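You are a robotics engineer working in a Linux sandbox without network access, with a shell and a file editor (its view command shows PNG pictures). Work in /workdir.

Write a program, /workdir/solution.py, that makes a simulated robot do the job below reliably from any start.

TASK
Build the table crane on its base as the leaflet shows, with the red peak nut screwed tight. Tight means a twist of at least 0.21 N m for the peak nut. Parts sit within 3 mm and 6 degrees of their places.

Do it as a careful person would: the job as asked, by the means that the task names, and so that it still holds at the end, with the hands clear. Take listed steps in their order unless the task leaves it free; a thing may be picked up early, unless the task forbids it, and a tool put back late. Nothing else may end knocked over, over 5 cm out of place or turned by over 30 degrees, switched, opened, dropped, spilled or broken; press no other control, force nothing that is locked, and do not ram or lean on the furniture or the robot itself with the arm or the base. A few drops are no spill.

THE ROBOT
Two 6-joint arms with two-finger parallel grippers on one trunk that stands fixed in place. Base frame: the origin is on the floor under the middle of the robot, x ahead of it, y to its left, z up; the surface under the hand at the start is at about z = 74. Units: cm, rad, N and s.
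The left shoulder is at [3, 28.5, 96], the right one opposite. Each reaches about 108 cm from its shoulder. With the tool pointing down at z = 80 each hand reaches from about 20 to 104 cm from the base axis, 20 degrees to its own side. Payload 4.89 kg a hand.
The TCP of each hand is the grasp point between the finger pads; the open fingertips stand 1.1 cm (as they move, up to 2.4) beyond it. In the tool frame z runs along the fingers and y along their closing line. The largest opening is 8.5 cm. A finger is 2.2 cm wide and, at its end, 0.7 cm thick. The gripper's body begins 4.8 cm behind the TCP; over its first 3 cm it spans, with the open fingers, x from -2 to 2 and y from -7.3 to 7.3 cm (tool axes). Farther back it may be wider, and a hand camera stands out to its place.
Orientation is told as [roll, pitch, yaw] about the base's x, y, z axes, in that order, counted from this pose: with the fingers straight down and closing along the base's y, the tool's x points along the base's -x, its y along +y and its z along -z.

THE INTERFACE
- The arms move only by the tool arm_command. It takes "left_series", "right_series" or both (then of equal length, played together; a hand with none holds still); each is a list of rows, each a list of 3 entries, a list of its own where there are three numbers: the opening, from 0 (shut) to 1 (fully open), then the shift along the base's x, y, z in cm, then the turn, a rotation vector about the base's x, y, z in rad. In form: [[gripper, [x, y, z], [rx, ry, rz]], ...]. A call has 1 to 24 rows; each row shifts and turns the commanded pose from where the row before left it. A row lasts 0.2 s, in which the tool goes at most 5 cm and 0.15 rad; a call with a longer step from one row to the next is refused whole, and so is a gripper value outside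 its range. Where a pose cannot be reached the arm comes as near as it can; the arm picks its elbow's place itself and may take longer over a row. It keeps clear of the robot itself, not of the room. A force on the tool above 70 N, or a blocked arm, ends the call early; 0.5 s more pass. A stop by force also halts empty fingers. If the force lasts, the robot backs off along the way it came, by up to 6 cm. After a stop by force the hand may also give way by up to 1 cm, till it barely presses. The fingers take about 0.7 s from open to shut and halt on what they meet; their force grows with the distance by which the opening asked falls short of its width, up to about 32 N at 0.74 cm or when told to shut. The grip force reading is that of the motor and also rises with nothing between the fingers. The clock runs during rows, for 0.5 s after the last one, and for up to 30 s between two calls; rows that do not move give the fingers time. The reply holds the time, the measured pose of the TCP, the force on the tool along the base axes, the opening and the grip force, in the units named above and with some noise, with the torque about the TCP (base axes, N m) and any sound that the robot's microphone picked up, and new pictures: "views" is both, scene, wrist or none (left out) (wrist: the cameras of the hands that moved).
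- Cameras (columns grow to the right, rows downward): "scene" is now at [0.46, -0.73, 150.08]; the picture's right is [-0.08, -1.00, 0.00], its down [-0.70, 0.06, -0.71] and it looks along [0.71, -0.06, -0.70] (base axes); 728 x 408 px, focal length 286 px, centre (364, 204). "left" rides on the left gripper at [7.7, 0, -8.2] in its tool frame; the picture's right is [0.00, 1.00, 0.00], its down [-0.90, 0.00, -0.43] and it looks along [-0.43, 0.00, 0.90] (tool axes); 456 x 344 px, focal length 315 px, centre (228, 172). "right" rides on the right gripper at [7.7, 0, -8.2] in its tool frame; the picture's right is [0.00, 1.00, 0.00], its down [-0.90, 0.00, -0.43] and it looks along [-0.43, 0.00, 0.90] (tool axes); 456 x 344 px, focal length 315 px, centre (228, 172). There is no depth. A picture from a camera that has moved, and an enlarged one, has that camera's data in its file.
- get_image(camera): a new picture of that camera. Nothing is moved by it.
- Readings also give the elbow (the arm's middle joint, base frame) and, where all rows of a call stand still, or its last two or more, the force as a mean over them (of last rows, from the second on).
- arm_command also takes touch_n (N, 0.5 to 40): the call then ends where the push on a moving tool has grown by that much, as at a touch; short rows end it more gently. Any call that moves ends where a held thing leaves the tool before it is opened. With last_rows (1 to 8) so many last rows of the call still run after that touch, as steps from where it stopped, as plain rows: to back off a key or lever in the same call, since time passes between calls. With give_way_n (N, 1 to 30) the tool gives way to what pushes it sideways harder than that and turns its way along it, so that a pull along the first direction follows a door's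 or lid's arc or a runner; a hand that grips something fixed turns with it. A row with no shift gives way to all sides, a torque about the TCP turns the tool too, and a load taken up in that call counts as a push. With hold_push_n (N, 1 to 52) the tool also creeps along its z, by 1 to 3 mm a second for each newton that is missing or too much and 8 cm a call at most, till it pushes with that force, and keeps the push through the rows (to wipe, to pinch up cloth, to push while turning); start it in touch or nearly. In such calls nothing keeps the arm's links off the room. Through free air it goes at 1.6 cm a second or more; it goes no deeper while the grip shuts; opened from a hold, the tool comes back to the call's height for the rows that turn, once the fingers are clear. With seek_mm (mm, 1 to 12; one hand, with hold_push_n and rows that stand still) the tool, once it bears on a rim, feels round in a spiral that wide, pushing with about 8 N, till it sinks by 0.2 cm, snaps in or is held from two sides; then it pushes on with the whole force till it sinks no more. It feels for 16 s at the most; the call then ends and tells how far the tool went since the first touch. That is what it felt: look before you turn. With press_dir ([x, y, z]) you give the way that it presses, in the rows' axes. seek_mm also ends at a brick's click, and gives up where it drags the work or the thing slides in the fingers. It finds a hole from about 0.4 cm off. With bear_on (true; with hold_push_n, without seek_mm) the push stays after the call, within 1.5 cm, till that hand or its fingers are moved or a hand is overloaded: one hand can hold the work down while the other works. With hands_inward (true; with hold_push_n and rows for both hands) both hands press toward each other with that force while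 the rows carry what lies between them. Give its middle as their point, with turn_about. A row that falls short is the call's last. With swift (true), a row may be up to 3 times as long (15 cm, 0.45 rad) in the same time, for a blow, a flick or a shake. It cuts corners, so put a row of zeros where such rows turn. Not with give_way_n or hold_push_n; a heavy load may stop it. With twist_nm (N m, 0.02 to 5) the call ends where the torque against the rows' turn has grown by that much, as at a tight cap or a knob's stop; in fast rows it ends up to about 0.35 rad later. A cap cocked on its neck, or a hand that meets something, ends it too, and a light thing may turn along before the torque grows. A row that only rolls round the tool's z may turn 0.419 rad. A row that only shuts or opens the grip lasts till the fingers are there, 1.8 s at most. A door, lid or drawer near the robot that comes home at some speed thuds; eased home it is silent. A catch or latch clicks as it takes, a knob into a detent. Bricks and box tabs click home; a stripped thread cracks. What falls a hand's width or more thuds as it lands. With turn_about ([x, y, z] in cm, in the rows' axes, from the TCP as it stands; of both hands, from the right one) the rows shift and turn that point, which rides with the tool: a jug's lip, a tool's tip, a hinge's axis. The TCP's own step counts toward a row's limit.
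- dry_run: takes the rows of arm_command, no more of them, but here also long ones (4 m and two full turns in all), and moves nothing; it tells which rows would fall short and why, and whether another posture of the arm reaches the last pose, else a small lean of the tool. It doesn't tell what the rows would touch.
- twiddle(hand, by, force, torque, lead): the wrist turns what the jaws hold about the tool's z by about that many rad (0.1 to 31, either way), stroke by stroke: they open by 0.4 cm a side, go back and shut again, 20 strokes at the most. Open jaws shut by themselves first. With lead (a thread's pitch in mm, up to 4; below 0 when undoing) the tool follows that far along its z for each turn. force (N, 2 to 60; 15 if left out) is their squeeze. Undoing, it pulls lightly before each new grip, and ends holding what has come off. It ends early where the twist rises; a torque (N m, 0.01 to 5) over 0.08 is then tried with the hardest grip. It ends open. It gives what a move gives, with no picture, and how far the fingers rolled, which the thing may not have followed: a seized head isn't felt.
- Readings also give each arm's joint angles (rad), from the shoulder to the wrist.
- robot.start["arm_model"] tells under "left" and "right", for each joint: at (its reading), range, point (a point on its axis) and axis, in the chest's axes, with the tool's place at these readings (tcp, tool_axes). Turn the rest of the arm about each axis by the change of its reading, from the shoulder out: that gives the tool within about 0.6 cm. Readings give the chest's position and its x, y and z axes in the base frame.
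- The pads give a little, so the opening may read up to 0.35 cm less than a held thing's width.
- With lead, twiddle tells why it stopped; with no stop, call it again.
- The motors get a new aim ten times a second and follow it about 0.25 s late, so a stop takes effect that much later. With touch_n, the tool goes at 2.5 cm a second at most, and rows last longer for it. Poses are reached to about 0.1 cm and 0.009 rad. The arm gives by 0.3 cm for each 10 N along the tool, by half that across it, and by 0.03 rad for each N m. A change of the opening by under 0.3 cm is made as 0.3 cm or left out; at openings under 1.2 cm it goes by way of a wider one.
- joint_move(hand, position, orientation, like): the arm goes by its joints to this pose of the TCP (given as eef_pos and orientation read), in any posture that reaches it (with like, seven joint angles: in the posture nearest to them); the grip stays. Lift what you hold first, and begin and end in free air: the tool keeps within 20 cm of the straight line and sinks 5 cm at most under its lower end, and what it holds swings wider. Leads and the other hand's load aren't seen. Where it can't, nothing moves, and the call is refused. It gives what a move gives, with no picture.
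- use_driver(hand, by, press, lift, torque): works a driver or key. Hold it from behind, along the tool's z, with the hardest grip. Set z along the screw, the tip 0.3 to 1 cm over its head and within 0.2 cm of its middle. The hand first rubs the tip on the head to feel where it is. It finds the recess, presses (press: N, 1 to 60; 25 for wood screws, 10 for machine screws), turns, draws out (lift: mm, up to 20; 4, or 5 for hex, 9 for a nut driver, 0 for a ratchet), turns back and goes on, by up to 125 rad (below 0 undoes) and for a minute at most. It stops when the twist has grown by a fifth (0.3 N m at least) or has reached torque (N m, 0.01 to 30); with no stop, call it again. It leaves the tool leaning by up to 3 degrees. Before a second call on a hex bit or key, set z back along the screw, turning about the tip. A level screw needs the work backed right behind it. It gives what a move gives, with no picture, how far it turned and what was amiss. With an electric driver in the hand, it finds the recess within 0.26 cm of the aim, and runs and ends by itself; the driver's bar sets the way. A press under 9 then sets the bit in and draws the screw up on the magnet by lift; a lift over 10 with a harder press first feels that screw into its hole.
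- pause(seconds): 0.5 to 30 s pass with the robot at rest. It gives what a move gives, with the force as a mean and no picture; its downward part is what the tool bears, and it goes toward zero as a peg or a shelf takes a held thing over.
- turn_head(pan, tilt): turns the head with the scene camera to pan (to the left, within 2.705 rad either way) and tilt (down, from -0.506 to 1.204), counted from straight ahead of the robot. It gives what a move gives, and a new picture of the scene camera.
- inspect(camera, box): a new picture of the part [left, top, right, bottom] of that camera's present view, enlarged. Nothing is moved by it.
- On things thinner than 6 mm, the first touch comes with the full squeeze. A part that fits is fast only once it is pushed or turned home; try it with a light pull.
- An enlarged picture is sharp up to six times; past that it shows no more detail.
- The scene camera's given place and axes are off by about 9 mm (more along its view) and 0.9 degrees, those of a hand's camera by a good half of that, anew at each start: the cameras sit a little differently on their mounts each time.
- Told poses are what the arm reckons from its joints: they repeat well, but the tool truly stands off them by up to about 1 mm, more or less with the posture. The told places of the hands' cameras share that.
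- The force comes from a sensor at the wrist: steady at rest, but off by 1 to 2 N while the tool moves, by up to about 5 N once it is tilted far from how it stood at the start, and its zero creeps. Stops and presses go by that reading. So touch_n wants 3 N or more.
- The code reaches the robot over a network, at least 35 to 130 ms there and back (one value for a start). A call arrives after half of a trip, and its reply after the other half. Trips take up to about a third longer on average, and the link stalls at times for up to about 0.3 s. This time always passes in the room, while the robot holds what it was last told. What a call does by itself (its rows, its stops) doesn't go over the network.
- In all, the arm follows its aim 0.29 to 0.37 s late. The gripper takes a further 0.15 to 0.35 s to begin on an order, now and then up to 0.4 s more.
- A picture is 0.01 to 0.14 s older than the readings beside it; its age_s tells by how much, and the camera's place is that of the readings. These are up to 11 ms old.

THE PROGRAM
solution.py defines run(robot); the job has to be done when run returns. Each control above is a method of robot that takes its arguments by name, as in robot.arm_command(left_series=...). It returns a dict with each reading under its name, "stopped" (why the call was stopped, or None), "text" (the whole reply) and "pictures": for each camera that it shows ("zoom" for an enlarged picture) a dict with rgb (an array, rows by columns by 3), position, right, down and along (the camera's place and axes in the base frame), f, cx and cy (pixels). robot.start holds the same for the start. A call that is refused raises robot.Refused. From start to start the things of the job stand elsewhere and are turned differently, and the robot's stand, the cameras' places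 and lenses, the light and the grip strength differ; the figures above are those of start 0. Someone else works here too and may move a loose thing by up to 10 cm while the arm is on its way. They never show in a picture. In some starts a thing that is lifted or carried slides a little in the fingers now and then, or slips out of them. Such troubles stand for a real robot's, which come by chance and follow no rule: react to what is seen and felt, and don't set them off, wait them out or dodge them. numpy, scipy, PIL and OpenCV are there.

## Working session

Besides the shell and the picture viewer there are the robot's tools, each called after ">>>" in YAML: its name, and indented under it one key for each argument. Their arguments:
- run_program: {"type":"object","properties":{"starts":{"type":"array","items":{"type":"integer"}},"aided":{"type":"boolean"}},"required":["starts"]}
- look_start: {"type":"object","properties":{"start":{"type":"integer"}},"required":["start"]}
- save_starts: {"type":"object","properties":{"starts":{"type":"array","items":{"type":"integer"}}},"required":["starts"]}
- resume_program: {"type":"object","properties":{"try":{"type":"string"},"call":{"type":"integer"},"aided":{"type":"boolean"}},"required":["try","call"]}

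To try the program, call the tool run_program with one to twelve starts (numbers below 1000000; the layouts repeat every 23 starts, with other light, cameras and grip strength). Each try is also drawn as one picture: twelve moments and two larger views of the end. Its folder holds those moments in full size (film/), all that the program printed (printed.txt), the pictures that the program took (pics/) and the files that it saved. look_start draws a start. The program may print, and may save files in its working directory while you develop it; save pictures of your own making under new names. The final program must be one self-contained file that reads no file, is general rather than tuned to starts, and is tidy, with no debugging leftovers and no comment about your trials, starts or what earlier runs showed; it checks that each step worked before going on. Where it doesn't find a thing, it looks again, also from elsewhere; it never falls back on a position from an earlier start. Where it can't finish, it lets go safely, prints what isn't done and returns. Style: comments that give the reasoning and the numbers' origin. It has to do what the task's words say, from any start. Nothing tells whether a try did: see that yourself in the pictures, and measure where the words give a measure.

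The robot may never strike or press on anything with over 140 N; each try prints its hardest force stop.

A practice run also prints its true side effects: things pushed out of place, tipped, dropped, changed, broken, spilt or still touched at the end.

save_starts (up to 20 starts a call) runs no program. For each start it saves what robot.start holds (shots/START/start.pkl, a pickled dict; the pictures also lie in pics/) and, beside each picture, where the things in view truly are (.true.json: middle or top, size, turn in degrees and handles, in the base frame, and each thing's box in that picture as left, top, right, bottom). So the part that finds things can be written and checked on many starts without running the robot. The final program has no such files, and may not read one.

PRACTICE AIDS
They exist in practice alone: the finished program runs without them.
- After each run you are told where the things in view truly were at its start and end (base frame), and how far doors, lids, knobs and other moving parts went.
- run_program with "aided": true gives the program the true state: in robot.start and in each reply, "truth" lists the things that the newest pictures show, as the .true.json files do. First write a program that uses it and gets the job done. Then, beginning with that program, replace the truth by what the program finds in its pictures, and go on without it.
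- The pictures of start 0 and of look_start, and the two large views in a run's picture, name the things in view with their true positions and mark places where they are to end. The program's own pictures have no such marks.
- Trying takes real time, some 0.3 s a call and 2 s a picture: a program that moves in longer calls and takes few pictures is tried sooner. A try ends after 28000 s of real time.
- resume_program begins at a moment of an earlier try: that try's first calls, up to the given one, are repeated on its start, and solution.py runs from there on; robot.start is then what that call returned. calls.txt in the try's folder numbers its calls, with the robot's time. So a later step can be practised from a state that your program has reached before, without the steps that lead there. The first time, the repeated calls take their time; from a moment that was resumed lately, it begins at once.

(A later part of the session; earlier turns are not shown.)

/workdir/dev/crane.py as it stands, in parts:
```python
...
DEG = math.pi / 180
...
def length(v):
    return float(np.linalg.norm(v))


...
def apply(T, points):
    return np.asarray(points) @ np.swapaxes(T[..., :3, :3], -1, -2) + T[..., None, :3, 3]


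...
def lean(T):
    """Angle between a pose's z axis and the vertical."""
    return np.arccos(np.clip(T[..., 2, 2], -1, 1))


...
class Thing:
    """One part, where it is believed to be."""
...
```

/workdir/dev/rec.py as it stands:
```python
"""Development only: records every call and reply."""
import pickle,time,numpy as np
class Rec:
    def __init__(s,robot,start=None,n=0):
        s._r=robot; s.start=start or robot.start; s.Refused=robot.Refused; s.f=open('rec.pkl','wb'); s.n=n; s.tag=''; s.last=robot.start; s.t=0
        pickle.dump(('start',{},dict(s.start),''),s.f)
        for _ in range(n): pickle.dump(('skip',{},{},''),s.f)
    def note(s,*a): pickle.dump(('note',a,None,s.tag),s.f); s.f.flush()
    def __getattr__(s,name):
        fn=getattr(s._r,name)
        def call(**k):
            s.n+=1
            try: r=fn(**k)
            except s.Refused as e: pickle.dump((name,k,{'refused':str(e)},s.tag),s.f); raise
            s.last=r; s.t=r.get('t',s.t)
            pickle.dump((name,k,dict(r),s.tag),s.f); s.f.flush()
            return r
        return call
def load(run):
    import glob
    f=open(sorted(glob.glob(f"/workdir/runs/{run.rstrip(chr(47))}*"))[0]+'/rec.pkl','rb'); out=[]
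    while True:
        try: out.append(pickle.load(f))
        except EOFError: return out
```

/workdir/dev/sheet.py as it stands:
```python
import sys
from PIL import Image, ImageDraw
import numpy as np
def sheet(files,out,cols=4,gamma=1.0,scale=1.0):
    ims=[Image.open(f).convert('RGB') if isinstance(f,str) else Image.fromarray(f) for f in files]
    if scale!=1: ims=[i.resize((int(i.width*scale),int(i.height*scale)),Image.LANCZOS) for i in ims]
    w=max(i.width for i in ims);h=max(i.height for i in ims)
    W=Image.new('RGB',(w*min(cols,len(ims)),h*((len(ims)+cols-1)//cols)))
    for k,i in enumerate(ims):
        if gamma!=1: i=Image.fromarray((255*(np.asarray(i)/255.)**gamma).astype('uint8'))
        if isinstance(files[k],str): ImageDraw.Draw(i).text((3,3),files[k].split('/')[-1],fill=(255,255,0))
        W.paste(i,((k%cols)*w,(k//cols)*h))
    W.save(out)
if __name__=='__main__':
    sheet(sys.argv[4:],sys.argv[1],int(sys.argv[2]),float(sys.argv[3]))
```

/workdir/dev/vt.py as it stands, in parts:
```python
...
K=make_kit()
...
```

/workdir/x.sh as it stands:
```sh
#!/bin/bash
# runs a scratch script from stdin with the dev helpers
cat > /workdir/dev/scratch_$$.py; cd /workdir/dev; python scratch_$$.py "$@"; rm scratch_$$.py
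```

View /workdir/runs/032_start72/film.png

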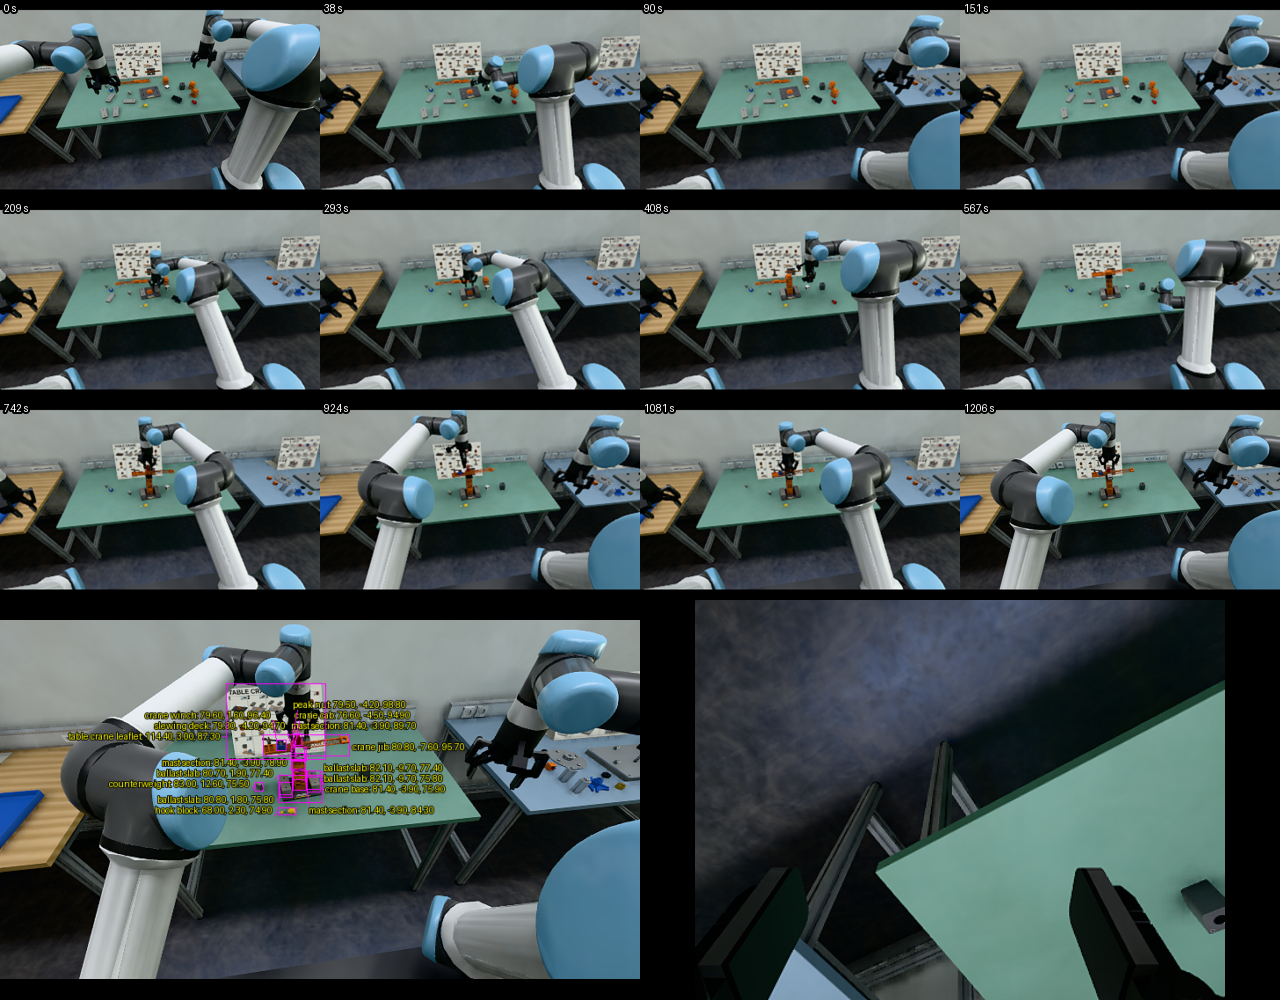

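```bash
cd /workdir && ./x.sh <<'EOF'
import rec, numpy as np
from sheet import sheet
L=[x for x in rec.load('032_start72') if x[0]!='note'][1:]
ims=[]
for n in list(range(356,392))+[399,403,404,405,407,421]:
    nm,k,r,tag=L[n-1]; s='right'
    tr={t['name']:t for t in r.get('truth',[])} if r.get('truth') else {}
    if nm=='get_image':
        if n in(360,362,364,366,369,387): ims.append(r['pictures'][s]['rgb'])
        continue
    print(n,len(k.get(s+'_series',[])),np.round(r.get(s+'_eef_pos',[0]),2),r.get(s+'_orientation'),r.get(s+'_finger_gap'),r.get(s+'_wrist_force'),[(t['centre'],t['tilt']) for a,t in tr.items() if 'cab' in a or 'deck' in a])
sheet(ims,'/workdir/pics/o.png',3,.8)
EOF
grep " way " runs/032_start72/notes.txt | awk '$1>=355 && $1<=368'
```

```text
356 3 [ 85.14 -19.72  77.  ] [-0.002, -0.701, 0.689] 4.06 [0.2, -0.2, 0.0] [([80.0, -4.1, 94.5], 0), ([85.9, -19.2, 75.5], 0)]
357 1 [ 85.14 -19.72  76.99] [-0.002, -0.701, 0.689] 3.0 [0.6, -0.6, -0.2] [([80.0, -4.1, 94.5], 0), ([85.9, -19.1, 75.5], 0)]
358 20 [ 72.13 -14.22 105.04] [-0.075, -0.696, 0.801] 3.0 [0.4, -0.9, -1.9] [([80.0, -4.1, 94.5], 0), ([73.1, -13.6, 101.6], 24)]
359 19 [ 76.5   -4.57 100.35] [0.002, -0.709, 0.129] 3.0 [-2.5, -1.8, 7.8] [([79.9, -4.2, 94.6], 4), ([77.7, -4.4, 96.9], 25)]
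361 11 [ 68.56 -12.53 108.89] [0.003, -0.701, 0.131] 3.0 [0.4, -1.2, -1.7] [([80.1, -4.1, 94.5], 0), ([69.7, -12.3, 105.4], 25)]
363 9 [75.94 -4.48 99.81] [-0.009, -0.703, 0.1] 3.0 [-3.6, -3.0, 6.5] [([80.5, -3.6, 94.8], 9), ([77.1, -4.4, 96.3], 25)]
365 10 [ 68.06 -12.52 108.3 ] [-0.01, -0.7, 0.099] 3.0 [0.6, -1.5, -1.3] [([79.3, -4.1, 94.7], 16), ([69.2, -12.4, 104.8], 24)]
367 9 [ 77.29  -4.23 100.91] [-0.03, -0.278, 0.114] 3.0 [0.0, -0.8, -0.9] [([79.3, -4.1, 94.7], 16), ([76.9, -4.4, 97.3], 1)]
368 10 [77.43 -4.27 99.78] [-0.028, -0.269, 0.114] 3.0 [1.3, -1.5, -0.7] [([79.3, -4.1, 94.7], 16), ([77.0, -4.4, 96.2], 1)]
370 9 [ 77.41  -4.27 100.79] [-0.028, -0.269, 0.114] 3.0 [0.2, -1.3, -1.8] [([79.4, -4.1, 94.7], 16), ([77.0, -4.4, 97.2], 1)]
371 2 [ 77.42  -4.26 100.93] [-0.028, -0.269, 0.114] 3.0 [0.0, -1.3, -1.7] [([79.4, -4.1, 94.7], 16), ([77.0, -4.4, 97.3], 1)]
372 3 [ 77.4   -4.29 101.86] [-0.03, -0.278, 0.122] 3.0 [0.0, -0.5, -1.3] [([79.4, -4.1, 94.7], 16), ([77.0, -4.4, 98.2], 1)]
374 3 [ 77.    -4.33 100.9 ] [-0.029, -0.278, 0.08] 3.0 [0.4, 0.0, -0.1] [([79.3, -4.1, 94.7], 16), ([76.6, -4.4, 97.3], 1)]
376 2 [ 76.91  -4.31 100.87] [-0.038, -0.276, 0.082] 3.0 [0.6, 0.0, -0.6] [([79.3, -4.1, 94.7], 16), ([76.5, -4.4, 97.3], 1)]
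377 9 [76.93 -4.31 99.89] [-0.028, -0.277, 0.089] 3.0 [0.3, -1.0, -0.3] [([79.3, -4.1, 94.7], 16), ([76.6, -4.4, 96.3], 1)]
379 6 [76.88 -4.32 99.33] [-0.035, -0.283, 0.086] 3.0 [0.4, -1.0, -0.6] [([79.0, -4.2, 94.7], 18), ([76.5, -4.4, 95.7], 0)]
381 4 [77.   -4.31 99.44] [-0.035, -0.283, 0.086] 3.0 [0.4, -1.0, -1.4] [([79.2, -4.2, 94.7], 17), ([76.7, -4.4, 95.8], 0)]
382 1 [76.99 -4.32 99.44] [-0.035, -0.283, 0.086] 4.02 [0.3, -1.2, -1.1] [([79.3, -4.2, 94.7], 17), ([76.6, -4.5, 94.9], 17)]
383 7 [ 76.98  -4.32 105.46] [-0.035, -0.283, 0.086] 4.02 [-0.2, -0.9, -0.6] [([79.3, -4.2, 94.7], 17), ([76.6, -4.5, 94.9], 17)]
385 1 [ 76.98  -4.32 105.46] [-0.035, -0.283, 0.086] 8.5 [-0.3, -1.0, -0.6] [([79.3, -4.2, 94.7], 17), ([76.6, -4.5, 94.9], 17)]
386 5 [ 71.59  -5.2  104.85] [0.056, -0.524, -0.11] 8.5 [1.2, -1.3, -0.6] [([79.3, -4.2, 94.7], 17), ([76.6, -4.5, 94.9], 17)]
388 11 [ 73.52  -6.6  107.44] [0.246, 0.077, -1.061] 8.5 [1.3, -0.2, -0.8] [([79.3, -4.2, 94.7], 17), ([76.6, -4.5, 94.9], 17)]
390 22 [ 75.13  -6.97 107.61] [-0.192, -0.169, 1.646] 8.5 [0.6, -0.3, 0.2] [([79.3, -4.2, 94.7], 17), ([76.6, -4.5, 94.9], 17)]
403 6 [76.23 -4.46 97.07] [-0.026, -0.101, 0.098] 3.98 [0.7, -0.2, -0.2] [([79.3, -4.2, 94.7], 17), ([76.6, -4.5, 94.9], 17)]
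404 1 [76.24 -4.47 97.08] [-0.017, -0.103, 0.098] 3.0 [1.0, -0.9, -0.6] [([79.3, -4.2, 94.7], 17), ([76.6, -4.5, 94.9], 17)]
405 13 [ 69.25 -22.03 102.  ] [-0.009, 0.178, -0.002] 3.0 [0.6, -1.1, 0.0] [([79.3, -4.2, 94.7], 17), ([68.9, -22.1, 99.5], 1)]
357   955 1087 way 4 0.86 3.00
360   965 1109 way 1 1.46 3.00
362   968 1120 way 1 0.60 3.00
364   972 1131 way 1 2.02 3.00
366   975 1148 way 1 0.60 3.00
```

```bash
cd /workdir && timeout 570 ./x.sh <<'EOF'
from vt import *
import glob,pickle
OUT=[];N=0
KEY={'slab':'slab','mast':'mast','deck':'deck','jib':'jib','nut':'nut','winch':'winch','cab':'cab','hook':'hook block','counterweight':'counterweight'}
for d in sorted(glob.glob('/workdir/runs/0[23]*/notes.txt')):
    run=d.split('/')[-2]
    R=rec.load(run+'/'); n=0; had=False; last=None; worst=None
    for name,k,r,tag in R[1:]:
        if name=='note': nt=k; continue
        n+=1
        if name=='arm_command': last=r; side='left' if 'left_series' in k else 'right'
        if name=='get_image' and r.get('truth'):
            _,sd,tool,g,things,mount,table=nt
            held=[Thing(K[a],b) for a,b,c in things if c]
            if held:
                h=held[0]; lo,hi=h.shape.corners.min(0),h.shape.corners.max(0); bh=apply(h.pose,[(lo+hi)/2])[0]
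                c=[t for t in r['truth'] if KEY[h.shape.name] in t['name']]
                if not c: continue
                t=min(c,key=lambda t:length(np.array(t['centre'])-bh))
                e=(np.array(t['centre'])-bh)
                if h.shape.name=='hook': e[2]*=0
                N+=not had
                if length(e)>.6: OUT.append((run,n)); print(run,n,'first' if not had else 'later',h.shape.name,e.round(1),(e@tool[:3,:3]).round(1),'tilt',t['tilt'],int(lean(h.pose)/DEG),'F',last[sd+'_wrist_force'],'gap',g)
            had=bool(held)
print(N)
pickle.dump(OUT,open('/workdir/dev/slides.pkl','wb'))
EOF
```

```text
022_start42 96 first mast [-0.  -0.  -0.6] [ 0.  -0.   0.6] tilt 2 0 F [0.3, -0.1, -0.4] gap 4.37
022_start42 98 later mast [-0.1 -0.  -0.6] [ 0.1 -0.   0.6] tilt 2 0 F [-0.6, 0.4, -2.1] gap 4.37
026_start48 130 first mast [-0.1  0.  -1.2] [0.1 0.  1.2] tilt 2 0 F [0.3, -0.4, -1.3] gap 4.41
026_start48 132 later mast [-0.   0.1 -1.2] [0.  0.1 1.2] tilt 2 0 F [0.7, 0.3, -1.1] gap 4.41
026_start48 188 first deck [ 0.  -0.5 -0.4] [-0.  -0.2  0.6] tilt 121 122 F [-1.6, -0.7, -2.5] gap 5.24
026_start48 190 later deck [ 0.  -0.5 -0.3] [-0.1 -0.3  0.6] tilt 121 122 F [-0.5, -0.6, -3.1] gap 5.24
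027_start55 109 first mast [-0.1  0.1 -0.6] [0.1 0.1 0.6] tilt 2 0 F [0.6, -1.6, 0.5] gap 4.36
027_start55 111 later mast [-0.1  0.1 -0.7] [0.1 0.1 0.7] tilt 2 0 F [0.2, -1.2, -0.2] gap 4.36
028_start64 178 first deck [ 0.4  0.1 -0.4] [-0.4  0.1  0.4] tilt 0 0 F [-0.3, 0.2, -0.6] gap 5.4
028_start64 180 later deck [ 0.4  0.1 -0.4] [-0.4  0.   0.4] tilt 0 0 F [0.3, 0.5, -0.7] gap 5.4
031_start43 114 first mast [ 0.   0.  -0.6] [-0.   0.   0.6] tilt 1 0 F [-0.7, 0.8, 0.5] gap 4.37
031_start44 203 first jib [ 0.1  0.  -0.7] [0.1 0.1 0.7] tilt 6 0 F [0.4, 1.5, -0.8] gap 2.99
031_start44 205 later jib [ 0.   0.  -0.7] [0.1 0.  0.7] tilt 6 0 F [-0.5, 1.1, -0.8] gap 2.99
031_start72 262 first nut [ 0.   0.3 -2.6] [-0.3 -0.   2.6] tilt 1 0 F [0.8, -2.2, 2.2] gap 1.99
031_start72 264 later nut [-0.   0.3 -2.7] [-0.3 -0.   2.7] tilt 1 0 F [0.0, -0.4, -0.5] gap 1.99
031_start72 266 later nut [-0.   0.9 -2.1] [-1.2 -0.1  2. ] tilt 9 0 F [-0.4, -0.2, 2.6] gap 1.99
031_start72 268 later nut [-0.1  0.9 -2.1] [-1.2  0.   1.9] tilt 10 0 F [0.5, -1.2, 0.3] gap 1.99
032_start72 256 first nut [-0.   0.3 -2.6] [-0.3 -0.   2.6] tilt 1 0 F [0.1, -1.5, 0.1] gap 1.99
032_start72 258 later nut [-0.1  0.3 -2.5] [-0.3  0.   2.5] tilt 1 0 F [0.5, -0.7, 0.1] gap 1.99
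032_start72 260 later nut [ 0.   0.3 -1.6] [-0.3 -0.   1.6] tilt 1 0 F [0.4, -0.9, 0.6] gap 1.95
032_start72 262 later nut [ 0.   0.3 -1.6] [-0.3 -0.   1.6] tilt 0 0 F [-0.2, -0.9, -0.3] gap 1.95
032_start72 360 first cab [ 0.2  0.  -1.9] [1.1 0.  1.6] tilt 25 0 F [-2.5, -1.8, 7.8] gap 3.0
032_start72 362 later cab [ 0.2  0.1 -2. ] [1.1 0.1 1.6] tilt 25 0 F [0.4, -1.2, -1.7] gap 3.0
032_start72 364 later cab [ 0.2 -0.  -1.4] [ 0.8 -0.   1.2] tilt 25 0 F [-3.6, -3.0, 6.5] gap 3.0
032_start72 366 later cab [ 0.2  0.  -1.4] [0.7 0.  1.2] tilt 24 0 F [0.6, -1.5, -1.3] gap 3.0
710
```

```bash
cd /workdir && cat dev/hb4.py; ls dev/*.pkl; sed -n 1,200p dev/mock.py
```

```text
from hb2 import *
import crane
J=crane.judge
def job(k):
    out=[]
    for i,v in enumerate(views()):
        if i%2!=k: continue
        row=[i,v.run,v.n,v.held.shape.name,errs(v,v.held.pose)]
        for held in (False,True):
            crane.judge=lambda a,b,c,d=False,e=False: J(a,b,c,d,held)
            s,T=find_in_hand(v.held.shape,v.held.pose,[Sight(v,[t for t in v.things if t is not v.held])])
            row.append((s,*errs(v,T),apart(T,v.held.pose)))
        out.append(row)
    return out
if __name__=='__main__':
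    R=sorted(sum(mp.Pool(2).map(job,(0,1)),[]))
    for i,run,n,name,(e0,a0),A,B in R:
        if length(A[1]-B[1])>.06 or min(A[0],B[0])<.52 or length(B[1])>.25: print(run,n,name[:4],'prior',e0.round(2),'%.0f'%a0,*['| %.2f %s %.0f'%(x[0],x[1].round(2),x[2]) for x in (A,B)])
    for name in('slab','counterweight'):
        for k in (5,6):
            E=np.array([r[k][1] for r in R if r[3]==name]); S=np.array([r[k][0] for r in R if r[3]==name])
            print(name,len(E),E.mean(0).round(3),E.std(0).round(3),np.percentile(S,[0,2,10,50]).round(2),'second look',np.mean([r[k][0]<.5 or r[k][3][0]+2*r[k][3][1]>.18 for r in R if r[3]==name]).round(3))
dev/bias.pkl
dev/cal1.pkl
dev/fit1.pkl
dev/fit19.pkl
dev/fit2.pkl
dev/fixed.pkl
dev/mounts.pkl
dev/slides.pkl
"""Development only: a crude stand-in for the robot, to catch slips in the program's logic.  mock.py LAYOUT SEED DROP_RATE [MOVE_RATE]"""
from vt import *
import harness,os
COL=dict(orange=(1.55,.8,.27),red=(1.3,.3,.28),yellow=(1.5,1.3,.3),blue=(.25,.5,1.1),stone=(.85,.85,.85),white=(1.45,1.45,1.45),dark=(.5,.5,.52),black=(.2,.2,.2),any=(1.05,1.05,1.05))
LIGHT=unit([-.35,.25,.9])
class Mock:
    class Refused(Exception): pass
    def __init__(s,lay,seed,drop,move=0):
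        s.start=pickle.load(open('/workdir/shots/0/start.pkl','rb')); s.w=truth.world(K,lay); s.rng=np.random.default_rng(seed); s.drop=drop; s.move=move; s.t=0
        s.h={k:Hand(s,k) for k in('left','right')}; s.rolled=0; s.fall=None
        for h in s.h.values(): h.gap=FULL_GAP
    def reply(s,stopped=None):
        r=dict(t=s.t,stopped=stopped,pictures={})
        for k,h in s.h.items():
            r.update({k+'_eef_pos':h.tool[:3,3].copy(),k+'_orientation':Rotation.from_matrix(h.tool[:3,:3]@FINGERS_DOWN).as_euler('xyz'),k+'_finger_gap':h.gap,k+'_wrist_force':[0,0,0],k+'_torque':[0,0,0]})
        return r
    def settle(s,t,T,tumble=False):
        w=s.w; sh=t.shape
        if t is w.crane[0]: t.pose=upright(T,74); return
        if w.step and w.step.name==sh.name and not tumble:
            P=sh.likest(T,w.place); d=(P-w.place)[:3,3]
            if length(d[:2])<.3 and d[2]<1.2 and lean(P)<.1: t.pose=shifted(w.place,THREAD*UP*(sh.name=='nut')); w.crane.append(t); return
        D=sh.downs.reshape(-1,3); k=s.rng.integers(len(D)) if tumble and s.rng.random()<.6 else (D@-T[2,:3]).argmax()
        c=apply(T,sh.middle[None])[0]; T=turned_about(T,c,swing(T[:3,:3]@D[k],-UP)); T=shifted(T,(74-Thing(sh,T).bottom)*UP)
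        for r in np.arange(0,30,.1):
            P=shifted(T,np.r_[s.rng.normal(size=2)*r,0])
            if w.part_room(Thing(sh,P),w.others(t))>-.1 and Thing(sh,P).middle[0]>62: break
        t.pose=P
    def fingers(s,h,gap):
        w=s.w
        if h.holds and gap>h.gap+.1: t,h.holds=h.holds,None; s.settle(t,t.pose)
        if not h.holds:
            for t in w.things if gap<h.gap else ():
                if not t.shape.grips: continue
                p=apply(inverse(h.tool)@t.pose,t.shape.skin); tip=fingertip(max(h.gap-1,1.3))
                p=p[(np.abs(p[:,0])<1.1)&(np.abs(p[:,1])<h.gap/2+.3)&(p[:,2]<tip)&(p[:,2]>tip-3.75)]
                if len(p)>3 and np.ptp(p[:,1])>gap:
                    h.gap=np.ptp(p[:,1]); s.fixed=t in w.crane[1:] and t.shape.name=='nut' and s.rolled>0
                    if t in w.crane[1:] and not s.fixed: w.crane=w.crane[:w.crane.index(t)]
                    if s.fixed: return
                    t.pose=shifted(t.pose,-h.tool[:3,1]*(p[:,1].max()+p[:,1].min())/2); h.holds,h.grip=t,inverse(t.pose)@h.tool
                    s.fall=s.rng.uniform(3,25) if s.rng.random()<s.drop and t is not w.crane[0] else None
                    return
            h.gap=gap
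    def arm_command(s,left_series=None,right_series=None,touch_n=None,**o):
        h=s.h['left' if left_series else 'right']; rows=left_series or right_series; w=s.w; assert len(rows)<=24
        if s.rng.random()<s.move and not h.holds and not touch_n and len(rows)>3 and s.t>100 and w.loose():
            t=min(w.loose(),key=lambda t:length(t.middle-h.tool[:3,3]-np.sum([r[1] for r in rows],0)))
            s.settle(t,shifted(t.pose,np.r_[s.rng.uniform(-6,6,2),0])); crane.note('MOCK moved',t.shape.name,t.middle)
        s.t+=.9
        for g,d,r in rows:
            assert length(d)<=5 and length(r)<=.15 and 0<=g<=1,(g,d,r)
            s.fingers(h,g*FULL_GAP); s.t+=.2
            for _ in range(4):
                h.tool=pose(h.tool[:3,3]+np.array(d)/4,turn(np.array(r)/4)@h.tool[:3,:3]); t=h.holds
                if not t: continue
                t.pose=h.tool@inverse(h.grip)
                if s.fall is not None:
                    s.fall-=length(d)/4
                    if s.fall<0: h.holds=None; h.gap=0; s.settle(t,t.pose,True); crane.note('MOCK dropped',t.shape.name,t.middle,lean(t.pose)/DEG); return s.reply('the held thing left the tool')
                floor=74
                if w.step and w.step.name==t.shape.name and length((t.shape.likest(t.pose,w.place)-w.place)[:2,3])<.5: floor=Thing(t.shape,w.place).bottom+THREAD*(t.shape.name=='nut')
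                if d[2]<0 and t.bottom<floor-.05 and touch_n: return s.reply('force')
        return s.reply()
    def twiddle(s,hand,by,**o):
        w=s.w; nut=w.crane[NUT]; go=min(by,37.5-s.rolled); s.rolled+=go; nut.pose=shifted(nut.pose,-go*THREAD/37.5*UP); s.h[hand].gap=3.6; s.t+=4.5*abs(go)
        return dict(s.reply('the twist at the wrist rose to the torque asked for' if go<by else None),**{'fingers rolled':go})
    def get_image(s,camera):
        h=s.h[camera]; v=View(h,h.tool,h.gap); eye=v.camera[:3,3]; W,Hh=v.size
        rays=v.rays(np.dstack(np.meshgrid(np.arange(W),np.arange(Hh))).astype(float))
        depth=(74-eye[2])/np.minimum(rays[...,2],-1e-6); p=eye+rays*depth[...,None]
        on=(p[...,0]>58)&(p[...,0]<135)&(np.abs(p[...,1])<75); im=np.where(on[...,None],TABLE_COLOUR,[.6,.5,.42]).astype(np.float32); depth[~on]=999
        for t in s.w.things:
            e=apply(inverse(t.pose),eye[None])[0]; hulls=list(t.shape.hulls)
            if t.shape.name=='nut': hulls.append((np.unique(ConvexHull(t.shape.pieces[2][0]).equations.round(5),axis=0),t.shape.pieces[2][0],'red'))
            for planes,corners,colour in hulls:
                px=v.project(apply(t.pose,corners))[0]; (u0,v0),(u1,v1)=np.clip([px.min(0),px.max(0)+2],0,v.size).astype(int)
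                if u1>u0 and v1>v0:
                    R=rays[v0:v1,u0:u1]@t.pose[:3,:3]; f=entry(planes,e,R); near=f<depth[v0:v1,u0:u1]
                    q=e+R[near]*f[near][:,None]; n=planes[(q@planes[:,:3].T+planes[:,3]).argmax(1),:3]@t.pose[:3,:3].T
                    depth[v0:v1,u0:u1][near]=f[near]; im[v0:v1,u0:u1][near]=(.62+.42*(n@LIGHT).clip(-.3,1))[:,None]*np.array((1.6,1.6,1.6) if t.shape.name=='leaflet' else COL[colour])
        for t in s.w.things:
            E=t.shape.edges; E=E[(E[:,6:9]==E[:,9:12]).all(1)] if len(E) else E
            if len(E):
                P=apply(t.pose,np.concatenate([E[:,:3]+k*E[:,3:6] for k in np.linspace(-.1,.1,7)])); px,d=v.project(P); px=px.round().astype(int); ok=((px>=0)&(px<v.size)).all(1); px,d=px[ok],d[ok]
                ok=depth[px[:,1],px[:,0]]>d-.1; im[px[ok,1],px[ok,0]]*=.5
        balls=np.vstack([pad_balls(h.gap),gripper_balls(h.gap)]); px,far=v.project(apply(h.tool,balls[:,:3])); fd=np.full(depth.shape,999,np.float32)
        for i in np.argsort(-far):
            if far[i]>4: cv2.circle(fd,tuple(int(x) for x in px[i]),int(v.f*balls[i,3]/far[i]),far[i],-1)
        im[fd<depth]=.2; im=cv2.GaussianBlur(im,(0,0),.6)*140+s.rng.normal(0,2,im.shape); s.t+=.1
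        return dict(s.reply(),pictures={camera:dict(rgb=im.clip(0,255).astype('uint8'))})
if __name__=='__main__':
    lay,seed=map(int,sys.argv[1:3]); d='/workdir/runs/mock_%d_%d'%(lay,seed); os.makedirs(d,exist_ok=True); os.chdir(d)
    m=Mock(lay,seed,*map(float,sys.argv[3:])); harness.run(m,limit=4000); print('MOCK',lay,seed,'built',len(m.w.crane)-1,'rolled',m.rolled)
```

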